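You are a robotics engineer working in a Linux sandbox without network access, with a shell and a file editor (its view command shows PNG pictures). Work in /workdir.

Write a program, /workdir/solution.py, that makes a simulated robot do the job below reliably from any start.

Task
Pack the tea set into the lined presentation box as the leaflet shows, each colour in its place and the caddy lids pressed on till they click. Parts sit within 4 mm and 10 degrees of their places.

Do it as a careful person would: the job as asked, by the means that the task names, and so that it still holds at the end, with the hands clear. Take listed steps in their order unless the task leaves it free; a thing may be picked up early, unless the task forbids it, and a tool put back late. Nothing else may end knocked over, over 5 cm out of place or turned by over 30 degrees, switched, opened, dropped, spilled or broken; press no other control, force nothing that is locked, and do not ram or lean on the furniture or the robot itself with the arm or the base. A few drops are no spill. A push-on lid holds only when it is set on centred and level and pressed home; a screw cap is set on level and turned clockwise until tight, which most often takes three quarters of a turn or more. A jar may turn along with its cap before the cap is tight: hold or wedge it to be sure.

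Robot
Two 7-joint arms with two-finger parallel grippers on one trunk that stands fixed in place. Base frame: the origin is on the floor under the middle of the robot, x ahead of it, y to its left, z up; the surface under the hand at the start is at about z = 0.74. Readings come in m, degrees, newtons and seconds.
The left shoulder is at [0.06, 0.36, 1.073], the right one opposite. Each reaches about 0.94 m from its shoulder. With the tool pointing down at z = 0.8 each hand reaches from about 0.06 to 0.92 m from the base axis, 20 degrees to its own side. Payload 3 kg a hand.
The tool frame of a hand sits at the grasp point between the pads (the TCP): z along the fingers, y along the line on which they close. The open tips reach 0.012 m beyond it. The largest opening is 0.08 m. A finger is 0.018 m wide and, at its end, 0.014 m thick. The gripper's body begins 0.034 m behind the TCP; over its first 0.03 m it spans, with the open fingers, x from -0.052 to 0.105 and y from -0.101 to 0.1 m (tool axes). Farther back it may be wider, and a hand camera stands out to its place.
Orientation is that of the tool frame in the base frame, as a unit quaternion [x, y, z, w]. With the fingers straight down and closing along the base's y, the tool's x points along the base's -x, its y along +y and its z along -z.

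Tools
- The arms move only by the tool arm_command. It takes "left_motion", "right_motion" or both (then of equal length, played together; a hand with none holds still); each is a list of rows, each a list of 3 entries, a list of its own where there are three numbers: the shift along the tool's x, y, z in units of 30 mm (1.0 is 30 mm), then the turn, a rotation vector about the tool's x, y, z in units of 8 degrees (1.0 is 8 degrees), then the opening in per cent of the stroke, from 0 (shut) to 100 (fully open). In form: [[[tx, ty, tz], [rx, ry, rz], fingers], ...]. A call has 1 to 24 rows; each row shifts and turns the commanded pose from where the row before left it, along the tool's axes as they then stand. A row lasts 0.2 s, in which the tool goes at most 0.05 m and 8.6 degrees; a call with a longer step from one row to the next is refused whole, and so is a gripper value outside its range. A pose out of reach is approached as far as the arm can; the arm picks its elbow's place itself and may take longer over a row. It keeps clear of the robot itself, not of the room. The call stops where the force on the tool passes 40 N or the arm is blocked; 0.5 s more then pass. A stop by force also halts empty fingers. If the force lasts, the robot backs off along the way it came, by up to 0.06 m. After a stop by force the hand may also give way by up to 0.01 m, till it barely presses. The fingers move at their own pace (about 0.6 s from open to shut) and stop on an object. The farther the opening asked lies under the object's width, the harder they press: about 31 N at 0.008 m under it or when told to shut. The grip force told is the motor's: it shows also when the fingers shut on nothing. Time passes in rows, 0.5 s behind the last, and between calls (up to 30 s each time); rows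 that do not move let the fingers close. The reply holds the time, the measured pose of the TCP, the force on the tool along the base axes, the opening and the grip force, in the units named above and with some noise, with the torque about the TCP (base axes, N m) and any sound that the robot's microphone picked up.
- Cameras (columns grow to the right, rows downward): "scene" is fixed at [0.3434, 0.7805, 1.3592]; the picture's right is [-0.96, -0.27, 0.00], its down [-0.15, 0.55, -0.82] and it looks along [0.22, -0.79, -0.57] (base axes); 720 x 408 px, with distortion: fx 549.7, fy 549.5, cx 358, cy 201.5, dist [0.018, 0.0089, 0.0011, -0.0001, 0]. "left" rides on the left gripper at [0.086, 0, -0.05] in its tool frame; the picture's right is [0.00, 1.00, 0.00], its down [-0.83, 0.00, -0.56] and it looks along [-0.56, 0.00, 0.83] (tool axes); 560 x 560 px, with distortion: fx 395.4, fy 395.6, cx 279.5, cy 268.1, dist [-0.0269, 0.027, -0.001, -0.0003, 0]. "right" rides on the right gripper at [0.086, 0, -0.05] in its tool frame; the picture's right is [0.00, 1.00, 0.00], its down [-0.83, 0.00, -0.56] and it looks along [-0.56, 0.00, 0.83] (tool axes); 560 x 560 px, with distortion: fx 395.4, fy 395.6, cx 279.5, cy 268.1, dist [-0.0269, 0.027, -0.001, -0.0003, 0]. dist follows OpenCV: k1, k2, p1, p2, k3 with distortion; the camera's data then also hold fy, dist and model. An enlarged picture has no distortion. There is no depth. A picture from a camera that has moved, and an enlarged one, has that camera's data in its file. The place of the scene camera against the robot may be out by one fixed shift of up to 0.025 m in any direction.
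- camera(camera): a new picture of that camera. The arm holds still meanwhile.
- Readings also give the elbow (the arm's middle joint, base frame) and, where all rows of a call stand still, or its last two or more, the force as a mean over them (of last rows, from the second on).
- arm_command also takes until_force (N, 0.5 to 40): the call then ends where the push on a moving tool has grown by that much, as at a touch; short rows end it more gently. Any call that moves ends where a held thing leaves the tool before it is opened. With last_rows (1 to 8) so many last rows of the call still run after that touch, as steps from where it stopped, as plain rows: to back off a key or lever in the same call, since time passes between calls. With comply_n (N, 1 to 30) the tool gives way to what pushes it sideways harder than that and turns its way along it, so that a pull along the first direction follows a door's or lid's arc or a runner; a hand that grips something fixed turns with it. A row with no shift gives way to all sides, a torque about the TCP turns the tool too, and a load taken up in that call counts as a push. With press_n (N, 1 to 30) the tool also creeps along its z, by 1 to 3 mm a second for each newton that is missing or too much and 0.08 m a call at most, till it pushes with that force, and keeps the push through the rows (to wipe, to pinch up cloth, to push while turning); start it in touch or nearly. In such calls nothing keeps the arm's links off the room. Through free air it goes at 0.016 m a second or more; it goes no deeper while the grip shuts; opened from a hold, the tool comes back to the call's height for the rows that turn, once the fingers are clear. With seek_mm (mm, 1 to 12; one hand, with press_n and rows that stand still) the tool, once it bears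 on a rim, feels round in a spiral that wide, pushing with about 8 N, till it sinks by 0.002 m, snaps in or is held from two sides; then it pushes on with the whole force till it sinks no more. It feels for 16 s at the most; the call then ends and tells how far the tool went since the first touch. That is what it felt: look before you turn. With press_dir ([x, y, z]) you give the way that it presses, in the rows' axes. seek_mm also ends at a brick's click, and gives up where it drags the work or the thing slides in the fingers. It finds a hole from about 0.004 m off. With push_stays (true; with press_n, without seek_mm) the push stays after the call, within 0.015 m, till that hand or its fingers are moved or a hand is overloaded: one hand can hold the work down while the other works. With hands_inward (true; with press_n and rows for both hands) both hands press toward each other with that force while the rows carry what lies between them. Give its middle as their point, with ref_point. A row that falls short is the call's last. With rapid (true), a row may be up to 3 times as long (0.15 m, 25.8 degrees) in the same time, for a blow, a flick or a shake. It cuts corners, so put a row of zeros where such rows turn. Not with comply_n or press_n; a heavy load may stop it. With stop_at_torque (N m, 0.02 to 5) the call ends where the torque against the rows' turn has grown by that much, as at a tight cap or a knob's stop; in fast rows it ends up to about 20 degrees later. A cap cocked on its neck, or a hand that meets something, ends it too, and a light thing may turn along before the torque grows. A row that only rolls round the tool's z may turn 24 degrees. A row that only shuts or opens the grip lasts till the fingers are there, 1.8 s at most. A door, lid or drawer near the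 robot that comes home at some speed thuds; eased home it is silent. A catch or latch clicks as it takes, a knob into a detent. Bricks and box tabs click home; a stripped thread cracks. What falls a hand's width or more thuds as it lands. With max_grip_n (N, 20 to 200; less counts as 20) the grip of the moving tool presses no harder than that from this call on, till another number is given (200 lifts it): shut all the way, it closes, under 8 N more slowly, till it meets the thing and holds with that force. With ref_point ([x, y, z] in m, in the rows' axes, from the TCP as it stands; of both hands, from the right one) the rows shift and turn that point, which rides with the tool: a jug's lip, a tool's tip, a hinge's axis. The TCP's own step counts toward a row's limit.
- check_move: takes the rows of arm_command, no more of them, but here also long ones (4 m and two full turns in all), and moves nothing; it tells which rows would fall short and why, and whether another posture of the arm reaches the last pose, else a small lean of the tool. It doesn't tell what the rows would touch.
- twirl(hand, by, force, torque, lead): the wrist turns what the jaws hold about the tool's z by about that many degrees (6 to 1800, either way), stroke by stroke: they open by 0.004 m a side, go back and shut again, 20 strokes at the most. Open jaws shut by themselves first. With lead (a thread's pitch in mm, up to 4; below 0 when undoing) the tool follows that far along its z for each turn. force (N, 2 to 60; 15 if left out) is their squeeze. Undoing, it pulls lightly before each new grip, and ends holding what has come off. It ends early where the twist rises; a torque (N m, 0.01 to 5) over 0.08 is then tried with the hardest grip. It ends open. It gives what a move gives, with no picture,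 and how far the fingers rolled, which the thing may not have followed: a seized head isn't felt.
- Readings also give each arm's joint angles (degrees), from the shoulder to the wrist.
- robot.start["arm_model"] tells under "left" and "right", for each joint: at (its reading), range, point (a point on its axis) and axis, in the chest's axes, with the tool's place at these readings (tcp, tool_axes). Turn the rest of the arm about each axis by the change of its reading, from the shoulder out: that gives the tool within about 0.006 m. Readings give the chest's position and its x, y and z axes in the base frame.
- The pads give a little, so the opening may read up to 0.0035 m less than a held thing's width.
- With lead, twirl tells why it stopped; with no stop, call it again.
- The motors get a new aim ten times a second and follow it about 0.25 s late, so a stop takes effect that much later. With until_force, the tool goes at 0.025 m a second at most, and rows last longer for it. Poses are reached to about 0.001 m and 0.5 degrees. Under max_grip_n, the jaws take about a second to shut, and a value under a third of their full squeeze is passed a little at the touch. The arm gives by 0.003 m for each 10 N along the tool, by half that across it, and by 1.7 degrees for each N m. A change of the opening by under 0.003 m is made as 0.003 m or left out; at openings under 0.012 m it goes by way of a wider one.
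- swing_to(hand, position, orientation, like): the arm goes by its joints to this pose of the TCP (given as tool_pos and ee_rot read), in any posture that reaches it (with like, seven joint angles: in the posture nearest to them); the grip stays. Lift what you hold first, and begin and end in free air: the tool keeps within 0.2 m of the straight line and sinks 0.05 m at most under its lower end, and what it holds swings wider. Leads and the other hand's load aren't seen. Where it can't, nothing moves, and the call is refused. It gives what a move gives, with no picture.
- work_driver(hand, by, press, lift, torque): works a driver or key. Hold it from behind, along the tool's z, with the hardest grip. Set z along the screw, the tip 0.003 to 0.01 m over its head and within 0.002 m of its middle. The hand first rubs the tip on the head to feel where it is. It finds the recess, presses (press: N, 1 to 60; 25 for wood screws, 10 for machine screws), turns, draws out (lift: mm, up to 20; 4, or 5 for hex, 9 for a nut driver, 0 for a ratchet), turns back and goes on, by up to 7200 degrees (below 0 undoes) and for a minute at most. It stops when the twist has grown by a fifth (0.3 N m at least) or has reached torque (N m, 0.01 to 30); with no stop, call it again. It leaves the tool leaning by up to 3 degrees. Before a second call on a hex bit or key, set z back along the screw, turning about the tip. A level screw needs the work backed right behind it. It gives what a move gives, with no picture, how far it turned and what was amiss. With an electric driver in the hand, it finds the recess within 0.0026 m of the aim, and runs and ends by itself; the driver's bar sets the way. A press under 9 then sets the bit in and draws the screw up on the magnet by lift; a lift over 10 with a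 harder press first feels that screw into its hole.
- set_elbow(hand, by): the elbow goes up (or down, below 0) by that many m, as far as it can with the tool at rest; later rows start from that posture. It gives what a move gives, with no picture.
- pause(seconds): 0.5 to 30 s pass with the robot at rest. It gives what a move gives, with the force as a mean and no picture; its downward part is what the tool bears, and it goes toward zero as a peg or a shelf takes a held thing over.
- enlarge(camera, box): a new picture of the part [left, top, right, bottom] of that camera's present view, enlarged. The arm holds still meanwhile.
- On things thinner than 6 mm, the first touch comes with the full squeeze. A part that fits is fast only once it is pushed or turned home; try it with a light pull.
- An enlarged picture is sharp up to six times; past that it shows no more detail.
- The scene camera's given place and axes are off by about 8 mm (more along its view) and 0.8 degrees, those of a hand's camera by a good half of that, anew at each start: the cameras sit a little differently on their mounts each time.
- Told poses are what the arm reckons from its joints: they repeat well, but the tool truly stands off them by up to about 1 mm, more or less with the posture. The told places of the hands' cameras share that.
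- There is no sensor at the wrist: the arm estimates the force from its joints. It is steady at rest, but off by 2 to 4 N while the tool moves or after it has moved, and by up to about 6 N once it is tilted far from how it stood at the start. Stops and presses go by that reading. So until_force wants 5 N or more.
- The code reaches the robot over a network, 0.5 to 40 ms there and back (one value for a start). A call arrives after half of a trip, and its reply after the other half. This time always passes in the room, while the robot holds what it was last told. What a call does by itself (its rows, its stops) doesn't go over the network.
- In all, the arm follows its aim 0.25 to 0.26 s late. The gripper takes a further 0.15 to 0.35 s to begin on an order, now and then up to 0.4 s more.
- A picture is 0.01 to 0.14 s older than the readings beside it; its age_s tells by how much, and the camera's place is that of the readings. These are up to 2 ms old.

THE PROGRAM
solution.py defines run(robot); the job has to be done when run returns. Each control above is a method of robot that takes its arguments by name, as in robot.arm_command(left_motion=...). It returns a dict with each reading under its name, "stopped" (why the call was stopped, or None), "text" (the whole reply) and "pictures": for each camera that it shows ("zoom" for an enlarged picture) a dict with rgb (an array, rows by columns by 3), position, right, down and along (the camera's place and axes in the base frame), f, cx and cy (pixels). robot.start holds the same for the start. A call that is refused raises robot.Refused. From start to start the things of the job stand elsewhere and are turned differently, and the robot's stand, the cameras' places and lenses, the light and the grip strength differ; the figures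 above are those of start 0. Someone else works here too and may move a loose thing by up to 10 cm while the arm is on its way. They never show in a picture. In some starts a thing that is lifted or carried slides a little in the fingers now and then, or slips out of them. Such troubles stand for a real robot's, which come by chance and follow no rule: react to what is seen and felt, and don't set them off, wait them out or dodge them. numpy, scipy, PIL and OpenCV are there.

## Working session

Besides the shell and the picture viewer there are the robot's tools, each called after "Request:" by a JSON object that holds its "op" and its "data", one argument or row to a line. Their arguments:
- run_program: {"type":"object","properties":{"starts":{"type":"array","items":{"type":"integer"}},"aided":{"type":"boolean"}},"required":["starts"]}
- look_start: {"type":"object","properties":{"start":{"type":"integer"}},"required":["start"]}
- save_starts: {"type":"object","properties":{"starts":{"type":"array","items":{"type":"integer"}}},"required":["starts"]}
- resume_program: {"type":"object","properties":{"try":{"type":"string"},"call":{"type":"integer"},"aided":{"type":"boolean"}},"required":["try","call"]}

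Start 0 reads:
t: 0.0
left_tool_pos: [0.5383, 0.1774, 1.0687]
left_ee_rot: [0.0, 1.0, 0.0, 0.0]
left_ft_force: [0.0, 0.0, 0.0]
left_ft_torque: [0.0, 0.0, 0.0]
left_grip_width: 0.0801
left_grip_force: 0.0
left_joint angles: [16.0, -5.9, 4.7, 125.8, 0.5, 60.0, 20.5]
left_elbow: [0.1059, 0.3402, 1.3961]
right_tool_pos: [0.5066, -0.2089, 1.0334]
right_ee_rot: [0.0, 1.0, 0.0, 0.001]
right_ft_force: [0.0, 0.0, 0.0]
right_ft_torque: [0.0, 0.0, 0.0]
right_grip_width: 0.0801
right_grip_force: 0.0
right_joint angles: [13.2, -10.5, 5.4, 136.4, 1.2, 54.1, 17.8]
right_elbow: [0.081, -0.3471, 1.3989]
chest position: [0.0001, 0.0, 1.073]
chest axes: [[1.0, 0.0, 0.0], [0.0, 1.0, 0.0], [0.0, 0.0, 1.0]]
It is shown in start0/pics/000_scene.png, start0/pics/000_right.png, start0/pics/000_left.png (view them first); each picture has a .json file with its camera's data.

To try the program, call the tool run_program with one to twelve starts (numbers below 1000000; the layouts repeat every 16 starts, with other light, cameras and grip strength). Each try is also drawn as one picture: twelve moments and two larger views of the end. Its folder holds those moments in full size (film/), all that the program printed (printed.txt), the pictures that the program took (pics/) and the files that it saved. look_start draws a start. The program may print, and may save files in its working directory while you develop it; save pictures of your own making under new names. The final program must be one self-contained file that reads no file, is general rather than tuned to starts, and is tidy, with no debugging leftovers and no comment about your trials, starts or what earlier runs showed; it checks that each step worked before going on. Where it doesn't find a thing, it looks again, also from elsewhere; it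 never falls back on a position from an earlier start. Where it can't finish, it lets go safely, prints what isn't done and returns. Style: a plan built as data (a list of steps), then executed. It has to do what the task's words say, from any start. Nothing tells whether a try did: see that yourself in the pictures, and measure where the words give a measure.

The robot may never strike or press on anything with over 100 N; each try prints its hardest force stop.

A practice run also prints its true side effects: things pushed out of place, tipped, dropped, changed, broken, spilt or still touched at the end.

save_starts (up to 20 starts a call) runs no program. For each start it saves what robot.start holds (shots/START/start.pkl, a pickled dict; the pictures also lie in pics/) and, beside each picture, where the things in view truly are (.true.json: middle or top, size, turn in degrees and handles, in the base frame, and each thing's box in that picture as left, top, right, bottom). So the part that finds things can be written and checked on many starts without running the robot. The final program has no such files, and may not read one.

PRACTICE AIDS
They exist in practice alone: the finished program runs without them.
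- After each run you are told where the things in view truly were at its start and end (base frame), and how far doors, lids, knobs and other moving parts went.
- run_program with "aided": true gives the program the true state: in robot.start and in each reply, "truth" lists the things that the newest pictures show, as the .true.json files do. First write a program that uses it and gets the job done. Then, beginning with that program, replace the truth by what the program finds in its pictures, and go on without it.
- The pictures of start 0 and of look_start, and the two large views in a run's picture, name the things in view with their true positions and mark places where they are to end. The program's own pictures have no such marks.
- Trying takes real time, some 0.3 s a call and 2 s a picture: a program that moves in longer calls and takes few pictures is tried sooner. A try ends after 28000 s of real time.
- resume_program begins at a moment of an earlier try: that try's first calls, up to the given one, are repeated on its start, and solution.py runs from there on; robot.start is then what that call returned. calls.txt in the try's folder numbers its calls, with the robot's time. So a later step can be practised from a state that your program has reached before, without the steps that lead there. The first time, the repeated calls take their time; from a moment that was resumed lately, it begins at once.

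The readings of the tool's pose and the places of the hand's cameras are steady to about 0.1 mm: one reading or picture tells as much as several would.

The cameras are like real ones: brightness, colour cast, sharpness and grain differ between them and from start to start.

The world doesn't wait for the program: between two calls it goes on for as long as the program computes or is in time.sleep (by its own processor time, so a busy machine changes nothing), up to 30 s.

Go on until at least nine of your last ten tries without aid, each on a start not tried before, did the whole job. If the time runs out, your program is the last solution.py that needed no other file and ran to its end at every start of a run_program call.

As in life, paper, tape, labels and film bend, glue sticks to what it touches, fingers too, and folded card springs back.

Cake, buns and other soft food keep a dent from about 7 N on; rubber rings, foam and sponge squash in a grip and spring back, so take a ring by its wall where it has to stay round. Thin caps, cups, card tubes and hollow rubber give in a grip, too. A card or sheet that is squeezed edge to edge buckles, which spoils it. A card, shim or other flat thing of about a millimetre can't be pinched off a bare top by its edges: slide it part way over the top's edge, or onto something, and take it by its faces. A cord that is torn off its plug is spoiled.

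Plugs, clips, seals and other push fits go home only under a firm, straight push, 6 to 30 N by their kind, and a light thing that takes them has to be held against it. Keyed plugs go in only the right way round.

```bash
cd /workdir; ls -laR . | head -50; for f in start0/pics/*.json; do echo $f; cat $f; echo; done; nproc; free -g; python3 -c "import numpy, scipy, cv2, PIL; print(numpy.__version__, scipy.__version__, cv2.__version__, PIL.__version__)"; python3 --version
```

```text
.:
total 16
drwxr-xr-x  4 agent agent 4096 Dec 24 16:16 .
drwxr-xr-x 22 root  root  4096 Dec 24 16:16 ..
drwxr-xr-x  2 agent agent 4096 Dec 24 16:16 pics
drwxr-xr-x  3 agent agent 4096 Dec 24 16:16 start0

./pics:
total 8
drwxr-xr-x 2 agent agent 4096 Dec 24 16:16 .
drwxr-xr-x 4 agent agent 4096 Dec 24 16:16 ..

./start0:
total 12
drwxr-xr-x 3 agent agent 4096 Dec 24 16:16 .
drwxr-xr-x 4 agent agent 4096 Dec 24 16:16 ..
drwxr-xr-x 2 agent agent 4096 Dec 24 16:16 pics

./start0/pics:
total 1328
drwxr-xr-x 2 agent agent   4096 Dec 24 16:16 .
drwxr-xr-x 3 agent agent   4096 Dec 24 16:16 ..
-rw-r--r-- 1 agent agent    274 Jan  1  1970 000_left.json
-rw-r--r-- 1 agent agent 464061 Jan  1  1970 000_left.png
-rw-r--r-- 1 agent agent    271 Jan  1  1970 000_right.json
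-rw-r--r-- 1 agent agent 360293 Jan  1  1970 000_right.png
-rw-r--r-- 1 agent agent    275 Jan  1  1970 000_scene.json
-rw-r--r-- 1 agent agent 507910 Jan  1  1970 000_scene.png
start0/pics/000_left.json
{"position": [0.4518, 0.1768, 1.1188], "right": [0.0004, 1.0, -0.0013], "down": [0.8269, 0.0004, 0.5624], "along": [0.5624, -0.0013, -0.8269], "f": 395.4, "cx": 279.5, "cy": 268.1, "fy": 395.6, "dist": [-0.0269, 0.027, -0.001, -0.0003, 0], "model": "radial", "age_s": 0.101}
start0/pics/000_right.json
{"position": [0.42, -0.2091, 1.0842], "right": [-0.0004, 1.0, -0.0012], "down": [0.8267, 0.001, 0.5627], "along": [0.5627, -0.0008, -0.8267], "f": 395.4, "cx": 279.5, "cy": 268.1, "fy": 395.6, "dist": [-0.0269, 0.027, -0.001, -0.0003, 0], "model": "radial", "age_s": 0.1}
start0/pics/000_scene.json
{"position": [0.3434, 0.7805, 1.3592], "right": [-0.9622, -0.2722, 0.0], "down": [-0.1543, 0.5456, -0.8237], "along": [0.2242, -0.7926, -0.567], "f": 549.7, "cx": 358.0, "cy": 201.5, "fy": 549.5, "dist": [0.018, 0.0089, 0.0011, -0.0001, 0], "model": "radial", "age_s": 0.096}
2
               total        used        free      shared  buff/cache   available
Mem:               3           0           3           0           0           3
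Swap:              0           0           0
2.3.5 1.16.1 4.12.0 12.3.0
Python 3.13.15
```

View /workdir/start0/pics/000_scene.png

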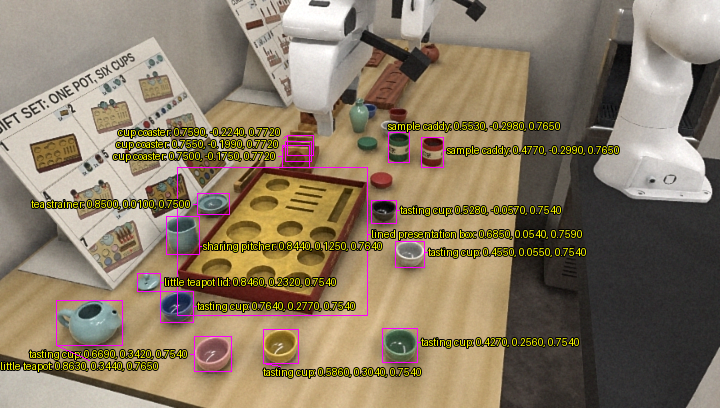

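View /workdir/start0/pics/000_left.png

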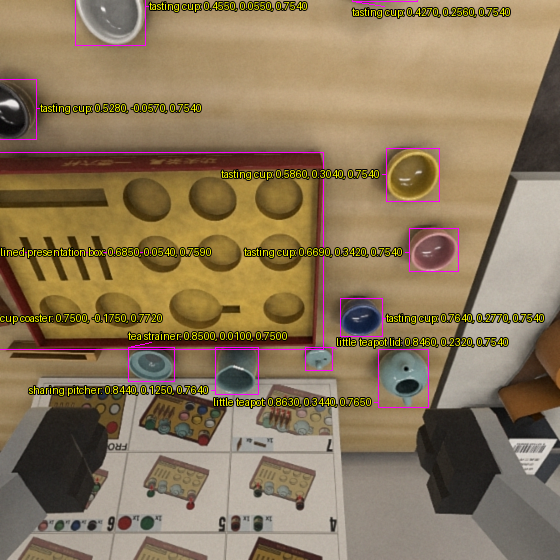

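View /workdir/start0/pics/000_right.png

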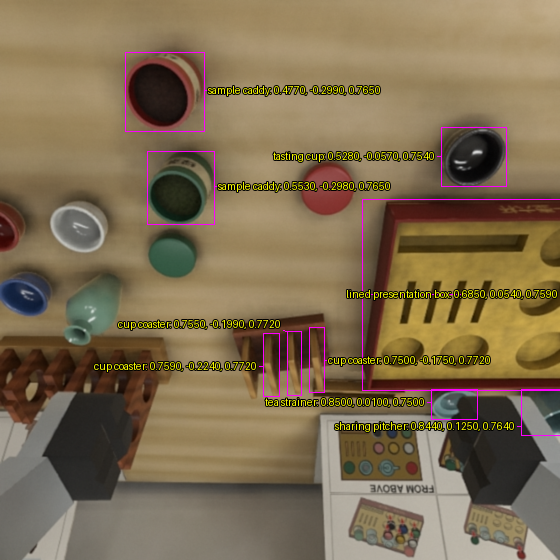

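Request:
{"op": "save_starts", "data": {
  "starts": [0,1,2,3,4,5,6,7,8,9,10,11,12,13,14,15]
}}

```text
shots/0: start.pkl, pics/000_scene.true.json, pics/000_right.true.json, pics/000_left.true.json
shots/1: start.pkl, pics/000_scene.true.json, pics/000_right.true.json, pics/000_left.true.json
shots/2: start.pkl, pics/000_scene.true.json, pics/000_right.true.json, pics/000_left.true.json
shots/3: start.pkl, pics/000_scene.true.json, pics/000_right.true.json, pics/000_left.true.json
shots/4: start.pkl, pics/000_scene.true.json, pics/000_right.true.json, pics/000_left.true.json
shots/5: start.pkl, pics/000_scene.true.json, pics/000_right.true.json, pics/000_left.true.json
shots/6: start.pkl, pics/000_scene.true.json, pics/000_right.true.json, pics/000_left.true.json
shots/7: start.pkl, pics/000_scene.true.json, pics/000_right.true.json, pics/000_left.true.json
shots/8: start.pkl, pics/000_scene.true.json, pics/000_right.true.json, pics/000_left.true.json
shots/9: start.pkl, pics/000_scene.true.json, pics/000_right.true.json, pics/000_left.true.json
shots/10: start.pkl, pics/000_scene.true.json, pics/000_right.true.json, pics/000_left.true.json
shots/11: start.pkl, pics/000_scene.true.json, pics/000_right.true.json, pics/000_left.true.json
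shots/12: start.pkl, pics/000_scene.true.json, pics/000_right.true.json, pics/000_left.true.json
shots/13: start.pkl, pics/000_scene.true.json, pics/000_right.true.json, pics/000_left.true.json
shots/14: start.pkl, pics/000_scene.true.json, pics/000_right.true.json, pics/000_left.true.json
shots/15: start.pkl, pics/000_scene.true.json, pics/000_right.true.json, pics/000_left.true.json
```

```bash
cd /workdir; ls -R shots/0; for c in scene left right; do echo $c; cat shots/0/pics/000_$c.true.json; echo; done; python3 -c "
import pickle
s=pickle.load(open('shots/0/start.pkl','rb'))
for k,v in s.items():
    if k=='pictures':
        for c,p in v.items():
            print(c,{kk:(vv if kk!='rgb' else vv.shape) for kk,vv in p.items()})
    else: print(k,repr(v))
"
```

```text
shots/0:
pics
start.pkl

shots/0/pics:
000_left.json
000_left.png
000_left.true.json
000_right.json
000_right.png
000_right.true.json
000_scene.json
000_scene.png
000_scene.true.json
scene
{"time_s": 0.0, "things": [{"name": "lined presentation box", "centre": [0.685, 0.054, 0.759], "size": [0.336, 0.222, 0.038], "yaw": -89.0, "tilt": 0, "foot_top_z": [0.74, 0.778], "box": [177, 167, 367, 315]}, {"name": "tasting cup", "centre": [0.455, 0.055, 0.754], "size": [0.048, 0.048, 0.028], "yaw": -105.0, "tilt": 0, "foot_top_z": [0.74, 0.768], "box": [395, 241, 424, 267]}, {"name": "tasting cup", "centre": [0.586, 0.304, 0.754], "size": [0.048, 0.048, 0.028], "yaw": 178.0, "tilt": 0, "foot_top_z": [0.74, 0.768], "box": [263, 329, 298, 363]}, {"name": "tasting cup", "centre": [0.669, 0.342, 0.754], "size": [0.048, 0.048, 0.028], "yaw": 99.0, "tilt": 0, "foot_top_z": [0.74, 0.768], "box": [194, 336, 231, 371]}, {"name": "tasting cup", "centre": [0.427, 0.256, 0.754], "size": [0.048, 0.048, 0.028], "yaw": 124.0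, "tilt": 0, "foot_top_z": [0.74, 0.768], "box": [382, 328, 417, 362]}, {"name": "tasting cup", "centre": [0.764, 0.277, 0.754], "size": [0.048, 0.048, 0.028], "yaw": 84.0, "tilt": 0, "foot_top_z": [0.74, 0.768], "box": [160, 291, 193, 322]}, {"name": "tasting cup", "centre": [0.528, -0.057, 0.754], "size": [0.048, 0.048, 0.028], "yaw": 176.0, "tilt": 0, "foot_top_z": [0.74, 0.768], "box": [371, 200, 396, 223]}, {"name": "little teapot", "centre": [0.863, 0.344, 0.765], "size": [0.091, 0.063, 0.05], "yaw": -167.0, "tilt": 0, "foot_top_z": [0.74, 0.79], "handles": [[0.902, 0.353, 0.771]], "box": [56, 300, 122, 345]}, {"name": "little teapot lid", "centre": [0.846, 0.232, 0.754], "size": [0.034, 0.034, 0.027], "yaw": 108.0, "tilt": 0, "foot_top_z": [0.74, 0.767], "box": [137, 273, 160, 291]}, {"name": "sharing pitcher", "centre": [0.844, 0.125, 0.764], "size": [0.05, 0.05, 0.048], "yaw": -174.0, "tilt": 0, "foot_top_z": [0.74, 0.788], "box": [166, 216, 199, 254]}, {"name": "tea strainer", "centre": [0.85, 0.01, 0.75], "size": [0.058, 0.058, 0.02], "yaw": 90.0, "tilt": 0, "foot_top_z": [0.74, 0.76], "box": [197, 193, 229, 214]}, {"name": "sample caddy", "centre": [0.477, -0.299, 0.765], "size": [0.046, 0.046, 0.05], "yaw": -88.0, "tilt": 0, "foot_top_z": [0.74, 0.79], "box": [421, 137, 443, 167]}, {"name": "sample caddy", "centre": [0.553, -0.298, 0.765], "size": [0.046, 0.046, 0.05], "yaw": 145.0, "tilt": 0, "foot_top_z": [0.74, 0.79], "box": [388, 132, 409, 162]}, {"name": "cup coaster", "centre": [0.75, -0.175, 0.772], "size": [0.007, 0.054, 0.054], "yaw": -80.0, "tilt": 0, "foot_top_z": [0.745, 0.799], "box": [282, 145, 309, 167]}, {"name": "cup coaster", "centre": [0.755, -0.199, 0.772], "size": [0.007, 0.054, 0.054], "yaw": -80.0, "tilt": 0, "foot_top_z": [0.745, 0.799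], "box": [285, 141, 311, 161]}, {"name": "cup coaster", "centre": [0.759, -0.224, 0.772], "size": [0.007, 0.054, 0.054], "yaw": -80.0, "tilt": 0, "foot_top_z": [0.745, 0.799], "box": [287, 135, 313, 155]}]}
left
{"time_s": 0.0, "things": [{"name": "lined presentation box", "centre": [0.685, 0.054, 0.759], "size": [0.336, 0.222, 0.038], "yaw": -89.0, "tilt": 0, "foot_top_z": [0.74, 0.778], "box": [-17, 152, 323, 349]}, {"name": "tasting cup", "centre": [0.455, 0.055, 0.754], "size": [0.048, 0.048, 0.028], "yaw": -105.0, "tilt": 0, "foot_top_z": [0.74, 0.768], "box": [75, -29, 145, 45]}, {"name": "tasting cup", "centre": [0.586, 0.304, 0.754], "size": [0.048, 0.048, 0.028], "yaw": 178.0, "tilt": 0, "foot_top_z": [0.74, 0.768], "box": [386, 148, 439, 201]}, {"name": "tasting cup", "centre": [0.669, 0.342, 0.754], "size": [0.048, 0.048, 0.028], "yaw": 99.0, "tilt": 0, "foot_top_z": [0.74, 0.768], "box": [409, 228, 458, 271]}, {"name": "tasting cup", "centre": [0.427, 0.256, 0.754], "size": [0.048, 0.048, 0.028], "yaw": 124.0, "tilt": 0, "foot_top_z": [0.74, 0.768], "box": [352, -29, 417, 1]}, {"name": "tasting cup", "centre": [0.764, 0.277, 0.754], "size": [0.048, 0.048, 0.028], "yaw": 84.0, "tilt": 0, "foot_top_z": [0.74, 0.768], "box": [340, 298, 382, 336]}, {"name": "tasting cup", "centre": [0.528, -0.057, 0.754], "size": [0.048, 0.048, 0.028], "yaw": 176.0, "tilt": 0, "foot_top_z": [0.74, 0.768], "box": [-17, 79, 36, 139]}, {"name": "little teapot", "centre": [0.863, 0.344, 0.765], "size": [0.091, 0.063, 0.05], "yaw": -167.0, "tilt": 0, "foot_top_z": [0.74, 0.79], "handles": [[0.902, 0.353, 0.771]], "box": [378, 349, 428, 407]}, {"name": "little teapot lid", "centre": [0.846, 0.232, 0.754], "size": [0.034, 0.034, 0.027], "yaw": 108.0, "tilt": 0, "foot_top_z": [0.74, 0.767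], "box": [305, 347, 332, 370]}, {"name": "sharing pitcher", "centre": [0.844, 0.125, 0.764], "size": [0.05, 0.05, 0.048], "yaw": -174.0, "tilt": 0, "foot_top_z": [0.74, 0.788], "box": [215, 347, 258, 394]}, {"name": "tea strainer", "centre": [0.85, 0.01, 0.75], "size": [0.058, 0.058, 0.02], "yaw": 90.0, "tilt": 0, "foot_top_z": [0.74, 0.76], "box": [128, 347, 174, 381]}, {"name": "sample caddy", "centre": [0.477, -0.299, 0.765], "size": [0.046, 0.046, 0.05], "yaw": -88.0, "tilt": 0, "foot_top_z": [0.74, 0.79]}, {"name": "sample caddy", "centre": [0.553, -0.298, 0.765], "size": [0.046, 0.046, 0.05], "yaw": 145.0, "tilt": 0, "foot_top_z": [0.74, 0.79]}, {"name": "cup coaster", "centre": [0.75, -0.175, 0.772], "size": [0.007, 0.054, 0.054], "yaw": -80.0, "tilt": 0, "foot_top_z": [0.745, 0.799], "box": [-16, 304, -3, 336]}, {"name": "cup coaster", "centre": [0.755, -0.199, 0.772], "size": [0.007, 0.054, 0.054], "yaw": -80.0, "tilt": 0, "foot_top_z": [0.745, 0.799]}, {"name": "cup coaster", "centre": [0.759, -0.224, 0.772], "size": [0.007, 0.054, 0.054], "yaw": -80.0, "tilt": 0, "foot_top_z": [0.745, 0.799]}]}
right
{"time_s": 0.0, "things": [{"name": "lined presentation box", "centre": [0.685, 0.054, 0.759], "size": [0.336, 0.222, 0.038], "yaw": -89.0, "tilt": 0, "foot_top_z": [0.74, 0.778], "box": [362, 199, 575, 390]}, {"name": "tasting cup", "centre": [0.455, 0.055, 0.754], "size": [0.048, 0.048, 0.028], "yaw": -105.0, "tilt": 0, "foot_top_z": [0.74, 0.768]}, {"name": "tasting cup", "centre": [0.586, 0.304, 0.754], "size": [0.048, 0.048, 0.028], "yaw": 178.0, "tilt": 0, "foot_top_z": [0.74, 0.768]}, {"name": "tasting cup", "centre": [0.669, 0.342, 0.754], "size": [0.048, 0.048, 0.028], "yaw": 99.0, "tilt": 0, "foot_top_z": [0.74, 0.768]}, {"name": "tasting cup", "centre":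 [0.427, 0.256, 0.754], "size": [0.048, 0.048, 0.028], "yaw": 124.0, "tilt": 0, "foot_top_z": [0.74, 0.768]}, {"name": "tasting cup", "centre": [0.764, 0.277, 0.754], "size": [0.048, 0.048, 0.028], "yaw": 84.0, "tilt": 0, "foot_top_z": [0.74, 0.768]}, {"name": "tasting cup", "centre": [0.528, -0.057, 0.754], "size": [0.048, 0.048, 0.028], "yaw": 176.0, "tilt": 0, "foot_top_z": [0.74, 0.768], "box": [441, 127, 506, 186]}, {"name": "little teapot", "centre": [0.863, 0.344, 0.765], "size": [0.091, 0.063, 0.05], "yaw": -167.0, "tilt": 0, "foot_top_z": [0.74, 0.79], "handles": [[0.902, 0.353, 0.771]]}, {"name": "little teapot lid", "centre": [0.846, 0.232, 0.754], "size": [0.034, 0.034, 0.027], "yaw": 108.0, "tilt": 0, "foot_top_z": [0.74, 0.767]}, {"name": "sharing pitcher", "centre": [0.844, 0.125, 0.764], "size": [0.05, 0.05, 0.048], "yaw": -174.0, "tilt": 0, "foot_top_z": [0.74, 0.788], "box": [521, 389, 575, 435]}, {"name": "tea strainer", "centre": [0.85, 0.01, 0.75], "size": [0.058, 0.058, 0.02], "yaw": 90.0, "tilt": 0, "foot_top_z": [0.74, 0.76], "box": [431, 389, 477, 419]}, {"name": "sample caddy", "centre": [0.477, -0.299, 0.765], "size": [0.046, 0.046, 0.05], "yaw": -88.0, "tilt": 0, "foot_top_z": [0.74, 0.79], "box": [125, 52, 204, 131]}, {"name": "sample caddy", "centre": [0.553, -0.298, 0.765], "size": [0.046, 0.046, 0.05], "yaw": 145.0, "tilt": 0, "foot_top_z": [0.74, 0.79], "box": [147, 151, 214, 224]}, {"name": "cup coaster", "centre": [0.75, -0.175, 0.772], "size": [0.007, 0.054, 0.054], "yaw": -80.0, "tilt": 0, "foot_top_z": [0.745, 0.799], "box": [309, 327, 324, 392]}, {"name": "cup coaster", "centre": [0.755, -0.199, 0.772], "size": [0.007, 0.054, 0.054], "yaw": -80.0, "tilt": 0, "foot_top_z": [0.745, 0.799], "box": [287, 331, 301, 395]}, {"name": "cup coaster",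 "centre": [0.759, -0.224, 0.772], "size": [0.007, 0.054, 0.054], "yaw": -80.0, "tilt": 0, "foot_top_z": [0.745, 0.799], "box": [263, 333, 279, 396]}]}
stopped None
text 't: 0.0\nleft_tool_pos: [0.5383, 0.1774, 1.0687]\nleft_ee_rot: [0.0, 1.0, 0.0, 0.0]\nleft_ft_force: [0.0, 0.0, 0.0]\nleft_ft_torque: [0.0, 0.0, 0.0]\nleft_grip_width: 0.0801\nleft_grip_force: 0.0\nleft_joint angles: [16.0, -5.9, 4.7, 125.8, 0.5, 60.0, 20.5]\nleft_elbow: [0.1059, 0.3402, 1.3961]\nright_tool_pos: [0.5066, -0.2089, 1.0334]\nright_ee_rot: [0.0, 1.0, 0.0, 0.001]\nright_ft_force: [0.0, 0.0, 0.0]\nright_ft_torque: [0.0, 0.0, 0.0]\nright_grip_width: 0.0801\nright_grip_force: 0.0\nright_joint angles: [13.2, -10.5, 5.4, 136.4, 1.2, 54.1, 17.8]\nright_elbow: [0.081, -0.3471, 1.3989]\nchest position: [0.0001, 0.0, 1.073]\nchest axes: [[1.0, 0.0, 0.0], [0.0, 1.0, 0.0], [0.0, 0.0, 1.0]]'
t 0.0
left_tool_pos [0.5383, 0.1774, 1.0687]
left_ee_rot [0.0, 1.0, 0.0, 0.0]
left_ft_force [0.0, 0.0, 0.0]
left_ft_torque [0.0, 0.0, 0.0]
left_grip_width 0.0801
left_grip_force 0.0
left_joint angles [16.0, -5.9, 4.7, 125.8, 0.5, 60.0, 20.5]
left_elbow [0.1059, 0.3402, 1.3961]
right_tool_pos [0.5066, -0.2089, 1.0334]
right_ee_rot [0.0, 1.0, 0.0, 0.001]
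right_ft_force [0.0, 0.0, 0.0]
right_ft_torque [0.0, 0.0, 0.0]
right_grip_width 0.0801
right_grip_force 0.0
right_joint angles [13.2, -10.5, 5.4, 136.4, 1.2, 54.1, 17.8]
right_elbow [0.081, -0.3471, 1.3989]
chest position [0.0001, 0.0, 1.073]
chest axes [[1.0, 0.0, 0.0], [0.0, 1.0, 0.0], [0.0, 0.0, 1.0]]
scene {'position': array([0.3434, 0.7805, 1.3592]), 'right': array([-0.9622, -0.2722,  0.    ]), 'down': array([-0.1543,  0.5456, -0.8237]), 'along': array([ 0.2242, -0.7926, -0.567 ]), 'f': 549.7, 'cx': 358.0, 'cy': 201.5, 'fy': 549.5, 'dist': array([ 0.018 ,  0.0089,  0.0011, -0.0001,  0.    ]), 'model': 'radial', 'age_s': 0.096, 'rgb': (408, 720, 3)}
right {'position': array([ 0.42  , -0.2091,  1.0842]), 'right': array([-4.0e-04,  1.0e+00, -1.2e-03]), 'down': array([0.8267, 0.001 , 0.5627]), 'along': array([ 5.627e-01, -8.000e-04, -8.267e-01]), 'f': 395.4, 'cx': 279.5, 'cy': 268.1, 'fy': 395.6, 'dist': array([-0.0269,  0.027 , -0.001 , -0.0003,  0.    ]), 'model': 'radial', 'age_s': 0.1, 'rgb': (560, 560, 3)}
left {'position': array([0.4518, 0.1768, 1.1188]), 'right': array([ 4.0e-04,  1.0e+00, -1.3e-03]), 'down': array([8.269e-01, 4.000e-04, 5.624e-01]), 'along': array([ 0.5624, -0.0013, -0.8269]), 'f': 395.4, 'cx': 279.5, 'cy': 268.1, 'fy': 395.6, 'dist': array([-0.0269,  0.027 , -0.001 , -0.0003,  0.    ]), 'model': 'radial', 'age_s': 0.101, 'rgb': (560, 560, 3)}
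arm_model {'left': {'at': [16.03, -5.87, 4.75, 125.78, 0.55, 60.03, 20.46], 'range': [[-164.0, 164.0], [-99.0, 99.0], [-164.0, 164.0], [6.0, 174.0], [-164.0, 164.0], [-33.0, 179.0], [-209.0, 119.0]], 'point': [[0.06, 0.36, 0.0], [0.06, 0.36, 0.0], [0.029, 0.3689, 0.3143], [0.1057, 0.3398, 0.3227], [0.4557, 0.2082, 0.2026], [0.4557, 0.2082, 0.2026], [0.5382, 0.1774, 0.0957]], 'axis': [[0.0, 0.0, -1.0], [0.2762, 0.9611, 0.0], [0.0982, -0.0282, -0.9948], [0.3543, 0.9351, 0.0085], [-0.8119, 0.3031, 0.499], [0.3499, 0.9368, 0.0002], [-0.0007, 0.0001, 1.0]], 'slides': [False, False, False, False, False, False, False], 'tcp': [0.5383, 0.1774, -0.0043], 'tool_axes': [[-1.0, 0.0003, -0.0007], [0.0003, 1.0, -0.0001], [0.0007, -0.0001, -1.0]]}, 'right': {'at': [13.21, -10.53, 5.37, 136.38, 1.2, 54.05, 17.77], 'range': [[-164.0, 164.0], [-99.0, 99.0], [-164.0, 164.0], [6.0, 174.0], [-164.0, 164.0], [-33.0, 179.0], [-209.0, 119.0]], 'point': [[0.06, -0.36, 0.0], [0.06, -0.36, 0.0], [0.0038, -0.3732, 0.3107], [0.0806, -0.3472, 0.3257], [0.4224, -0.2358, 0.1674], [0.4224, -0.2358, 0.1674], [0.5063, -0.2089, 0.0605]], 'axis': [[0.0, 0.0, 1.0], [-0.2285, 0.9735, 0.0], [-0.1779, -0.0418, 0.9832], [-0.317, 0.9483, -0.0171], [0.7714, 0.2474, -0.5863], [-0.3054, 0.9522, -0.0001], [0.001, 0.0002, -1.0]], 'slides': [False, False, False, False, False, False, False], 'tcp': [0.5064, -0.2089, -0.0395], 'tool_axes': [[-1.0, -0.0003, -0.001], [-0.0003, 1.0, 0.0002], [0.001, 0.0002, -1.0]]}}
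```

```bash
cd /workdir; mkdir -p dev; cat > dev/mont.py <<'E'
import sys,cv2,numpy as np
def mont(files,cols,scale=1.0,out='/workdir/dev/m.png'):
    ims=[cv2.imread(f) if isinstance(f,str) else f for f in files]
    ims=[cv2.resize(i,None,fx=scale,fy=scale,interpolation=cv2.INTER_AREA if scale<1 else cv2.INTER_CUBIC) for i in ims]
    h=max(i.shape[0] for i in ims); w=max(i.shape[1] for i in ims)
    rows=(len(ims)+cols-1)//cols
    M=np.zeros((rows*h,cols*w,3),np.uint8)
    for k,i in enumerate(ims):
        M[k//cols*h:k//cols*h+i.shape[0],k%cols*w:k%cols*w+i.shape[1]]=i
    cv2.imwrite(out,M)
if __name__=='__main__':
    mont(sys.argv[4:],int(sys.argv[2]),float(sys.argv[3]),sys.argv[1])
E
python3 dev/mont.py dev/a.png 2 1 shots/{0,1,2,3,4,5}/pics/000_scene.png
python3 dev/mont.py dev/b.png 2 1 shots/{6,7,8,9,10,11}/pics/000_scene.png
python3 dev/mont.py dev/c.png 2 1 shots/{12,13,14,15}/pics/000_scene.png
python3 - <<'E'
import json
for s in range(16):
    t=json.load(open(f'shots/{s}/pics/000_scene.true.json'))['things']
    print('---',s)
    for o in t:
        print('  ',o['name'][-12:],o['centre'],o['size'] if o['name']!='tasting cup' else '',o['yaw'])
E
```

```text
--- 0
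   entation box [0.685, 0.054, 0.759] [0.336, 0.222, 0.038] -89.0
   tasting cup [0.455, 0.055, 0.754]  -105.0
   tasting cup [0.586, 0.304, 0.754]  178.0
   tasting cup [0.669, 0.342, 0.754]  99.0
   tasting cup [0.427, 0.256, 0.754]  124.0
   tasting cup [0.764, 0.277, 0.754]  84.0
   tasting cup [0.528, -0.057, 0.754]  176.0
   ittle teapot [0.863, 0.344, 0.765] [0.091, 0.063, 0.05] -167.0
   e teapot lid [0.846, 0.232, 0.754] [0.034, 0.034, 0.027] 108.0
   ring pitcher [0.844, 0.125, 0.764] [0.05, 0.05, 0.048] -174.0
   tea strainer [0.85, 0.01, 0.75] [0.058, 0.058, 0.02] 90.0
   sample caddy [0.477, -0.299, 0.765] [0.046, 0.046, 0.05] -88.0
   sample caddy [0.553, -0.298, 0.765] [0.046, 0.046, 0.05] 145.0
   cup coaster [0.75, -0.175, 0.772] [0.007, 0.054, 0.054] -80.0
   cup coaster [0.755, -0.199, 0.772] [0.007, 0.054, 0.054] -80.0
   cup coaster [0.759, -0.224, 0.772] [0.007, 0.054, 0.054] -80.0
--- 1
   entation box [0.691, 0.045, 0.759] [0.336, 0.222, 0.038] -90.0
   tasting cup [0.522, 0.086, 0.754]  163.0
   tasting cup [0.499, 0.341, 0.754]  -54.0
   tasting cup [0.704, 0.351, 0.754]  114.0
   tasting cup [0.462, 0.185, 0.754]  -92.0
   tasting cup [0.786, 0.268, 0.754]  -27.0
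   tasting cup [0.489, -0.053, 0.754]  -126.0
   ittle teapot [0.9, 0.34, 0.765] [0.091, 0.063, 0.05] 135.0
   e teapot lid [0.573, 0.297, 0.754] [0.034, 0.034, 0.027] -94.0
   ring pitcher [0.847, 0.149, 0.764] [0.05, 0.05, 0.048] 173.0
   tea strainer [0.905, -0.248, 0.75] [0.058, 0.058, 0.02] 47.0
   sample caddy [0.618, -0.22, 0.765] [0.046, 0.046, 0.05] -74.0
   sample caddy [0.474, -0.277, 0.765] [0.046, 0.046, 0.05] -169.0
   cup coaster [0.769, -0.222, 0.772] [0.007, 0.054, 0.054] -102.0
   cup coaster [0.763, -0.246, 0.772] [0.007, 0.054, 0.054] -102.0
   cup coaster [0.758, -0.271, 0.772] [0.007, 0.054, 0.054] -102.0
--- 2
   entation box [0.68, 0.05, 0.759] [0.336, 0.222, 0.038] -90.0
   tasting cup [0.689, 0.34, 0.754]  94.0
   tasting cup [0.505, 0.306, 0.754]  -113.0
   tasting cup [0.775, 0.286, 0.754]  -105.0
   tasting cup [0.518, 0.079, 0.754]  -142.0
   tasting cup [0.415, 0.092, 0.754]  156.0
   tasting cup [0.695, 0.264, 0.754]  92.0
   ittle teapot [0.906, 0.369, 0.765] [0.091, 0.063, 0.05] -5.0
   e teapot lid [0.631, 0.278, 0.754] [0.034, 0.034, 0.027] -13.0
   ring pitcher [0.843, 0.133, 0.764] [0.05, 0.05, 0.048] -179.0
   tea strainer [0.839, -0.002, 0.75] [0.058, 0.058, 0.02] 94.0
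   sample caddy [0.655, -0.185, 0.765] [0.046, 0.046, 0.05] -140.0
   sample caddy [0.635, -0.278, 0.765] [0.046, 0.046, 0.05] 103.0
   cup coaster [0.748, -0.201, 0.772] [0.007, 0.054, 0.054] -83.0
   cup coaster [0.751, -0.226, 0.772] [0.007, 0.054, 0.054] -83.0
   cup coaster [0.754, -0.251, 0.772] [0.007, 0.054, 0.054] -83.0
--- 3
   entation box [0.669, -0.047, 0.759] [0.336, 0.222, 0.038] -87.0
   tasting cup [0.424, 0.235, 0.754]  58.0
   tasting cup [0.457, -0.072, 0.754]  173.0
   tasting cup [0.574, 0.202, 0.754]  -26.0
   tasting cup [0.655, 0.27, 0.754]  -70.0
   tasting cup [0.748, 0.218, 0.754]  89.0
   tasting cup [0.674, 0.188, 0.754]  -155.0
   ittle teapot [0.937, 0.239, 0.765] [0.091, 0.063, 0.05] -105.0
   e teapot lid [0.791, 0.283, 0.754] [0.034, 0.034, 0.027] 109.0
   ring pitcher [0.846, -0.185, 0.764] [0.05, 0.05, 0.048] 89.0
   tea strainer [0.846, -0.088, 0.75] [0.058, 0.058, 0.02] 87.0
   sample caddy [0.611, -0.327, 0.765] [0.046, 0.046, 0.05] -88.0
   sample caddy [0.427, -0.235, 0.765] [0.046, 0.046, 0.05] 52.0
   cup coaster [0.779, -0.283, 0.772] [0.007, 0.054, 0.054] -82.0
   cup coaster [0.782, -0.308, 0.772] [0.007, 0.054, 0.054] -82.0
   cup coaster [0.786, -0.332, 0.772] [0.007, 0.054, 0.054] -82.0
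--- 4
   entation box [0.68, 0.05, 0.759] [0.336, 0.222, 0.038] -90.0
   tasting cup [0.646, 0.36, 0.754]  33.0
   tasting cup [0.432, 0.247, 0.754]  -170.0
   tasting cup [0.732, 0.35, 0.754]  -136.0
   tasting cup [0.522, 0.269, 0.754]  161.0
   tasting cup [0.838, 0.199, 0.754]  70.0
   tasting cup [0.457, 0.082, 0.754]  -158.0
   ittle teapot [0.834, 0.305, 0.765] [0.091, 0.063, 0.05] -75.0
   e teapot lid [0.939, 0.351, 0.754] [0.034, 0.034, 0.027] -95.0
   ring pitcher [0.845, 0.097, 0.764] [0.05, 0.05, 0.048] 7.0
   tea strainer [0.84, -0.009, 0.75] [0.058, 0.058, 0.02] 99.0
   sample caddy [0.7, -0.244, 0.765] [0.046, 0.046, 0.05] -176.0
   sample caddy [0.81, -0.315, 0.765] [0.046, 0.046, 0.05] 179.0
   cup coaster [0.781, -0.171, 0.772] [0.007, 0.054, 0.054] -87.0
   cup coaster [0.782, -0.196, 0.772] [0.007, 0.054, 0.054] -87.0
   cup coaster [0.784, -0.221, 0.772] [0.007, 0.054, 0.054] -87.0
--- 5
   entation box [0.63, 0.0, 0.759] [0.336, 0.222, 0.038] -90.0
   tasting cup [0.631, 0.303, 0.754]  -153.0
   tasting cup [0.704, 0.211, 0.754]  93.0
   tasting cup [0.536, 0.266, 0.754]  -164.0
   tasting cup [0.864, 0.298, 0.754]  134.0
   tasting cup [0.402, 0.26, 0.754]  -12.0
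   ittle teapot [0.73, 0.307, 0.765] [0.091, 0.063, 0.05] -61.0
   e teapot lid [0.785, 0.093, 0.754] [0.034, 0.034, 0.027] -92.0
   ring pitcher [0.799, 0.034, 0.764] [0.05, 0.05, 0.048] 179.0
   tea strainer [0.794, -0.141, 0.75] [0.058, 0.058, 0.02] 77.0
   sample caddy [0.406, -0.151, 0.765] [0.046, 0.046, 0.05] 160.0
   sample caddy [0.437, -0.074, 0.765] [0.046, 0.046, 0.05] -118.0
   cup coaster [0.708, -0.235, 0.772] [0.007, 0.054, 0.054] -95.0
   cup coaster [0.706, -0.26, 0.772] [0.007, 0.054, 0.054] -95.0
   cup coaster [0.704, -0.284, 0.772] [0.007, 0.054, 0.054] -95.0
   cup coaster [0.702, -0.309, 0.772] [0.007, 0.054, 0.054] -95.0
--- 6
   entation box [0.517, -0.061, 0.759] [0.336, 0.222, 0.038] 170.0
   tasting cup [0.673, 0.186, 0.754]  179.0
   tasting cup [0.599, 0.149, 0.754]  -173.0
   tasting cup [0.51, 0.169, 0.754]  5.0
   tasting cup [0.593, 0.221, 0.754]  165.0
   tasting cup [0.78, -0.038, 0.754]  -92.0
   ittle teapot [0.847, 0.235, 0.765] [0.091, 0.063, 0.05] 55.0
   e teapot lid [0.818, 0.042, 0.754] [0.034, 0.034, 0.027] 76.0
   ring pitcher [0.77, 0.134, 0.764] [0.05, 0.05, 0.048] -12.0
   tea strainer [0.85, -0.09, 0.75] [0.058, 0.058, 0.02] 90.0
   sample caddy [0.545, -0.308, 0.765] [0.046, 0.046, 0.05] 124.0
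   sample caddy [0.931, -0.358, 0.765] [0.046, 0.046, 0.05] 51.0
   cup coaster [0.814, -0.262, 0.772] [0.007, 0.054, 0.054] -112.0
   cup coaster [0.805, -0.286, 0.772] [0.007, 0.054, 0.054] -112.0
   cup coaster [0.796, -0.309, 0.772] [0.007, 0.054, 0.054] -112.0
   cup coaster [0.787, -0.332, 0.772] [0.007, 0.054, 0.054] -112.0
--- 7
   entation box [0.632, -0.1, 0.759] [0.336, 0.222, 0.038] -90.0
   tasting cup [0.333, 0.086, 0.754]  46.0
   tasting cup [0.586, 0.146, 0.754]  -45.0
   tasting cup [0.404, -0.011, 0.754]  11.0
   tasting cup [0.475, 0.111, 0.754]  180.0
   tasting cup [0.696, 0.122, 0.754]  116.0
   tasting cup [0.46, -0.09, 0.754]  -24.0
   ittle teapot [0.837, 0.189, 0.765] [0.091, 0.063, 0.05] 51.0
   e teapot lid [0.782, 0.056, 0.754] [0.034, 0.034, 0.027] -159.0
   ring pitcher [0.797, -0.03, 0.764] [0.05, 0.05, 0.048] -73.0
   tea strainer [0.465, -0.251, 0.75] [0.058, 0.058, 0.02] 18.0
   sample caddy [0.526, -0.386, 0.765] [0.046, 0.046, 0.05] 170.0
   sample caddy [0.391, -0.366, 0.765] [0.046, 0.046, 0.05] -73.0
   cup coaster [0.663, -0.31, 0.772] [0.007, 0.054, 0.054] -81.0
   cup coaster [0.667, -0.334, 0.772] [0.007, 0.054, 0.054] -81.0
   cup coaster [0.671, -0.359, 0.772] [0.007, 0.054, 0.054] -81.0
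--- 8
   entation box [0.63, 0.0, 0.759] [0.336, 0.222, 0.038] -90.0
   tasting cup [0.493, 0.305, 0.754]  -120.0
   tasting cup [0.578, 0.304, 0.754]  73.0
   tasting cup [0.762, 0.275, 0.754]  110.0
   tasting cup [0.39, 0.119, 0.754]  55.0
   tasting cup [0.468, 0.116, 0.754]  -104.0
   tasting cup [0.582, 0.221, 0.754]  -12.0
   ittle teapot [0.853, 0.279, 0.765] [0.091, 0.063, 0.05] -106.0
   e teapot lid [0.69, 0.231, 0.754] [0.034, 0.034, 0.027] 107.0
   ring pitcher [0.789, 0.038, 0.764] [0.05, 0.05, 0.048] 160.0
   tea strainer [0.8, -0.04, 0.75] [0.058, 0.058, 0.02] 90.0
   sample caddy [0.423, -0.014, 0.765] [0.046, 0.046, 0.05] 62.0
   sample caddy [0.374, -0.142, 0.765] [0.046, 0.046, 0.05] 58.0
   cup coaster [0.633, -0.252, 0.772] [0.007, 0.054, 0.054] -92.0
   cup coaster [0.632, -0.277, 0.772] [0.007, 0.054, 0.054] -92.0
   cup coaster [0.631, -0.302, 0.772] [0.007, 0.054, 0.054] -92.0
--- 9
   entation box [0.63, 0.1, 0.759] [0.336, 0.222, 0.038] -90.0
   tasting cup [0.786, 0.153, 0.754]  -27.0
   tasting cup [0.384, 0.188, 0.754]  96.0
   tasting cup [0.64, 0.398, 0.754]  132.0
   tasting cup [0.409, 0.098, 0.754]  -78.0
   tasting cup [0.534, 0.335, 0.754]  -140.0
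   tasting cup [0.69, 0.316, 0.754]  -109.0
   ittle teapot [0.826, 0.4, 0.765] [0.091, 0.063, 0.05] 57.0
   e teapot lid [0.462, 0.176, 0.754] [0.034, 0.034, 0.027] -111.0
   ring pitcher [0.795, 0.251, 0.764] [0.05, 0.05, 0.048] 165.0
   tea strainer [0.858, -0.186, 0.75] [0.058, 0.058, 0.02] -116.0
   sample caddy [0.476, 0.02, 0.765] [0.046, 0.046, 0.05] -88.0
   sample caddy [0.511, -0.153, 0.765] [0.046, 0.046, 0.05] -167.0
   cup coaster [0.722, -0.146, 0.772] [0.007, 0.054, 0.054] -98.0
   cup coaster [0.719, -0.171, 0.772] [0.007, 0.054, 0.054] -98.0
   cup coaster [0.715, -0.196, 0.772] [0.007, 0.054, 0.054] -98.0
--- 10
   entation box [0.63, 0.0, 0.759] [0.336, 0.222, 0.038] -90.0
   tasting cup [0.437, 0.126, 0.754]  -138.0
   tasting cup [0.449, 0.236, 0.754]  -76.0
   tasting cup [0.679, 0.258, 0.754]  86.0
   tasting cup [0.562, 0.22, 0.754]  -9.0
   tasting cup [0.773, 0.215, 0.754]  -104.0
   tasting cup [0.603, 0.303, 0.754]  0.0
   ittle teapot [0.88, 0.3, 0.765] [0.091, 0.063, 0.05] -80.0
   e teapot lid [0.793, 0.145, 0.754] [0.034, 0.034, 0.027] -115.0
   ring pitcher [0.8, 0.064, 0.764] [0.05, 0.05, 0.048] -179.0
   tea strainer [0.787, -0.099, 0.75] [0.058, 0.058, 0.02] 93.0
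   sample caddy [0.372, -0.125, 0.765] [0.046, 0.046, 0.05] -4.0
   sample caddy [0.452, -0.204, 0.765] [0.046, 0.046, 0.05] -18.0
   cup coaster [0.597, -0.217, 0.772] [0.007, 0.054, 0.054] -89.0
   cup coaster [0.598, -0.242, 0.772] [0.007, 0.054, 0.054] -89.0
   cup coaster [0.598, -0.267, 0.772] [0.007, 0.054, 0.054] -89.0
--- 11
   entation box [0.68, -0.05, 0.759] [0.336, 0.222, 0.038] -90.0
   tasting cup [0.62, 0.156, 0.754]  91.0
   tasting cup [0.528, -0.144, 0.754]  -179.0
   tasting cup [0.764, 0.272, 0.754]  10.0
   tasting cup [0.658, 0.227, 0.754]  -161.0
   tasting cup [0.745, 0.179, 0.754]  81.0
   tasting cup [0.434, 0.115, 0.754]  -66.0
   ittle teapot [0.853, 0.239, 0.765] [0.091, 0.063, 0.05] 71.0
   e teapot lid [0.833, 0.096, 0.754] [0.034, 0.034, 0.027] 92.0
   ring pitcher [0.84, 0.006, 0.764] [0.05, 0.05, 0.048] 106.0
   tea strainer [0.838, -0.115, 0.75] [0.058, 0.058, 0.02] 95.0
   sample caddy [0.522, 0.091, 0.765] [0.046, 0.046, 0.05] 125.0
   sample caddy [0.584, -0.32, 0.765] [0.046, 0.046, 0.05] -85.0
   cup coaster [0.762, -0.252, 0.772] [0.007, 0.054, 0.054] -87.0
   cup coaster [0.763, -0.277, 0.772] [0.007, 0.054, 0.054] -87.0
   cup coaster [0.764, -0.302, 0.772] [0.007, 0.054, 0.054] -87.0
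--- 12
   entation box [0.63, 0.0, 0.759] [0.336, 0.222, 0.038] -90.0
   tasting cup [0.502, 0.267, 0.754]  -40.0
   tasting cup [0.459, 0.074, 0.754]  -174.0
   tasting cup [0.944, 0.287, 0.754]  158.0
   tasting cup [0.589, 0.321, 0.754]  36.0
   tasting cup [0.584, 0.231, 0.754]  -118.0
   tasting cup [0.672, 0.234, 0.754]  77.0
   ittle teapot [0.794, 0.202, 0.765] [0.091, 0.063, 0.05] -93.0
   e teapot lid [0.812, 0.119, 0.754] [0.034, 0.034, 0.027] -175.0
   ring pitcher [0.785, -0.147, 0.764] [0.05, 0.05, 0.048] 99.0
   tea strainer [0.796, -0.004, 0.75] [0.058, 0.058, 0.02] 80.0
   sample caddy [0.42, -0.01, 0.765] [0.046, 0.046, 0.05] 52.0
   sample caddy [0.411, -0.317, 0.765] [0.046, 0.046, 0.05] -62.0
   cup coaster [0.656, -0.267, 0.772] [0.007, 0.054, 0.054] -104.0
   cup coaster [0.65, -0.292, 0.772] [0.007, 0.054, 0.054] -104.0
   cup coaster [0.644, -0.316, 0.772] [0.007, 0.054, 0.054] -104.0
--- 13
   entation box [0.63, 0.0, 0.759] [0.336, 0.222, 0.038] -90.0
   tasting cup [0.531, 0.317, 0.754]  -15.0
   tasting cup [0.44, 0.133, 0.754]  -175.0
   tasting cup [0.66, 0.293, 0.754]  -127.0
   tasting cup [0.381, 0.228, 0.754]  55.0
   tasting cup [0.698, 0.212, 0.754]  99.0
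   tasting cup [0.537, 0.219, 0.754]  116.0
   ittle teapot [0.79, 0.311, 0.765] [0.091, 0.063, 0.05] -21.0
   e teapot lid [0.801, 0.046, 0.754] [0.034, 0.034, 0.027] 112.0
   ring pitcher [0.783, 0.2, 0.764] [0.05, 0.05, 0.048] -1.0
   tea strainer [0.797, -0.065, 0.75] [0.058, 0.058, 0.02] 87.0
   sample caddy [0.384, -0.065, 0.765] [0.046, 0.046, 0.05] -12.0
   sample caddy [0.468, -0.126, 0.765] [0.046, 0.046, 0.05] 175.0
   cup coaster [0.614, -0.203, 0.772] [0.007, 0.054, 0.054] -84.0
   cup coaster [0.617, -0.227, 0.772] [0.007, 0.054, 0.054] -84.0
   cup coaster [0.62, -0.252, 0.772] [0.007, 0.054, 0.054] -84.0
--- 14
   entation box [0.629, -0.042, 0.759] [0.336, 0.222, 0.038] -88.0
   tasting cup [0.9, 0.225, 0.754]  -108.0
   tasting cup [0.455, 0.079, 0.754]  102.0
   tasting cup [0.382, 0.257, 0.754]  27.0
   tasting cup [0.571, 0.178, 0.754]  -89.0
   tasting cup [0.655, 0.178, 0.754]  142.0
   tasting cup [0.374, 0.127, 0.754]  -45.0
   ittle teapot [0.76, 0.236, 0.765] [0.091, 0.063, 0.05] -28.0
   e teapot lid [0.644, 0.253, 0.754] [0.034, 0.034, 0.027] -17.0
   ring pitcher [0.797, 0.009, 0.764] [0.05, 0.05, 0.048] 179.0
   tea strainer [0.79, -0.107, 0.75] [0.058, 0.058, 0.02] 90.0
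   sample caddy [0.574, -0.333, 0.765] [0.046, 0.046, 0.05] 112.0
   sample caddy [0.496, -0.321, 0.765] [0.046, 0.046, 0.05] -62.0
   cup coaster [0.735, -0.304, 0.772] [0.007, 0.054, 0.054] -92.0
   cup coaster [0.734, -0.329, 0.772] [0.007, 0.054, 0.054] -92.0
   cup coaster [0.734, -0.354, 0.772] [0.007, 0.054, 0.054] -92.0
--- 15
   entation box [0.63, -0.05, 0.759] [0.336, 0.222, 0.038] -90.0
   tasting cup [0.52, 0.256, 0.754]  -37.0
   tasting cup [0.445, 0.001, 0.754]  127.0
   tasting cup [0.707, 0.245, 0.754]  90.0
   tasting cup [0.426, 0.1, 0.754]  50.0
   tasting cup [0.702, 0.173, 0.754]  95.0
   tasting cup [0.619, 0.173, 0.754]  112.0
   ittle teapot [0.787, 0.204, 0.765] [0.091, 0.063, 0.05] -99.0
   e teapot lid [0.886, 0.231, 0.754] [0.034, 0.034, 0.027] 45.0
   ring pitcher [0.787, 0.053, 0.764] [0.05, 0.05, 0.048] -168.0
   tea strainer [0.858, -0.325, 0.75] [0.058, 0.058, 0.02] 93.0
   sample caddy [0.453, -0.324, 0.765] [0.046, 0.046, 0.05] -19.0
   sample caddy [0.471, -0.254, 0.765] [0.046, 0.046, 0.05] 82.0
   cup coaster [0.714, -0.271, 0.772] [0.007, 0.054, 0.054] -98.0
   cup coaster [0.711, -0.296, 0.772] [0.007, 0.054, 0.054] -98.0
   cup coaster [0.707, -0.32, 0.772] [0.007, 0.054, 0.054] -98.0
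```

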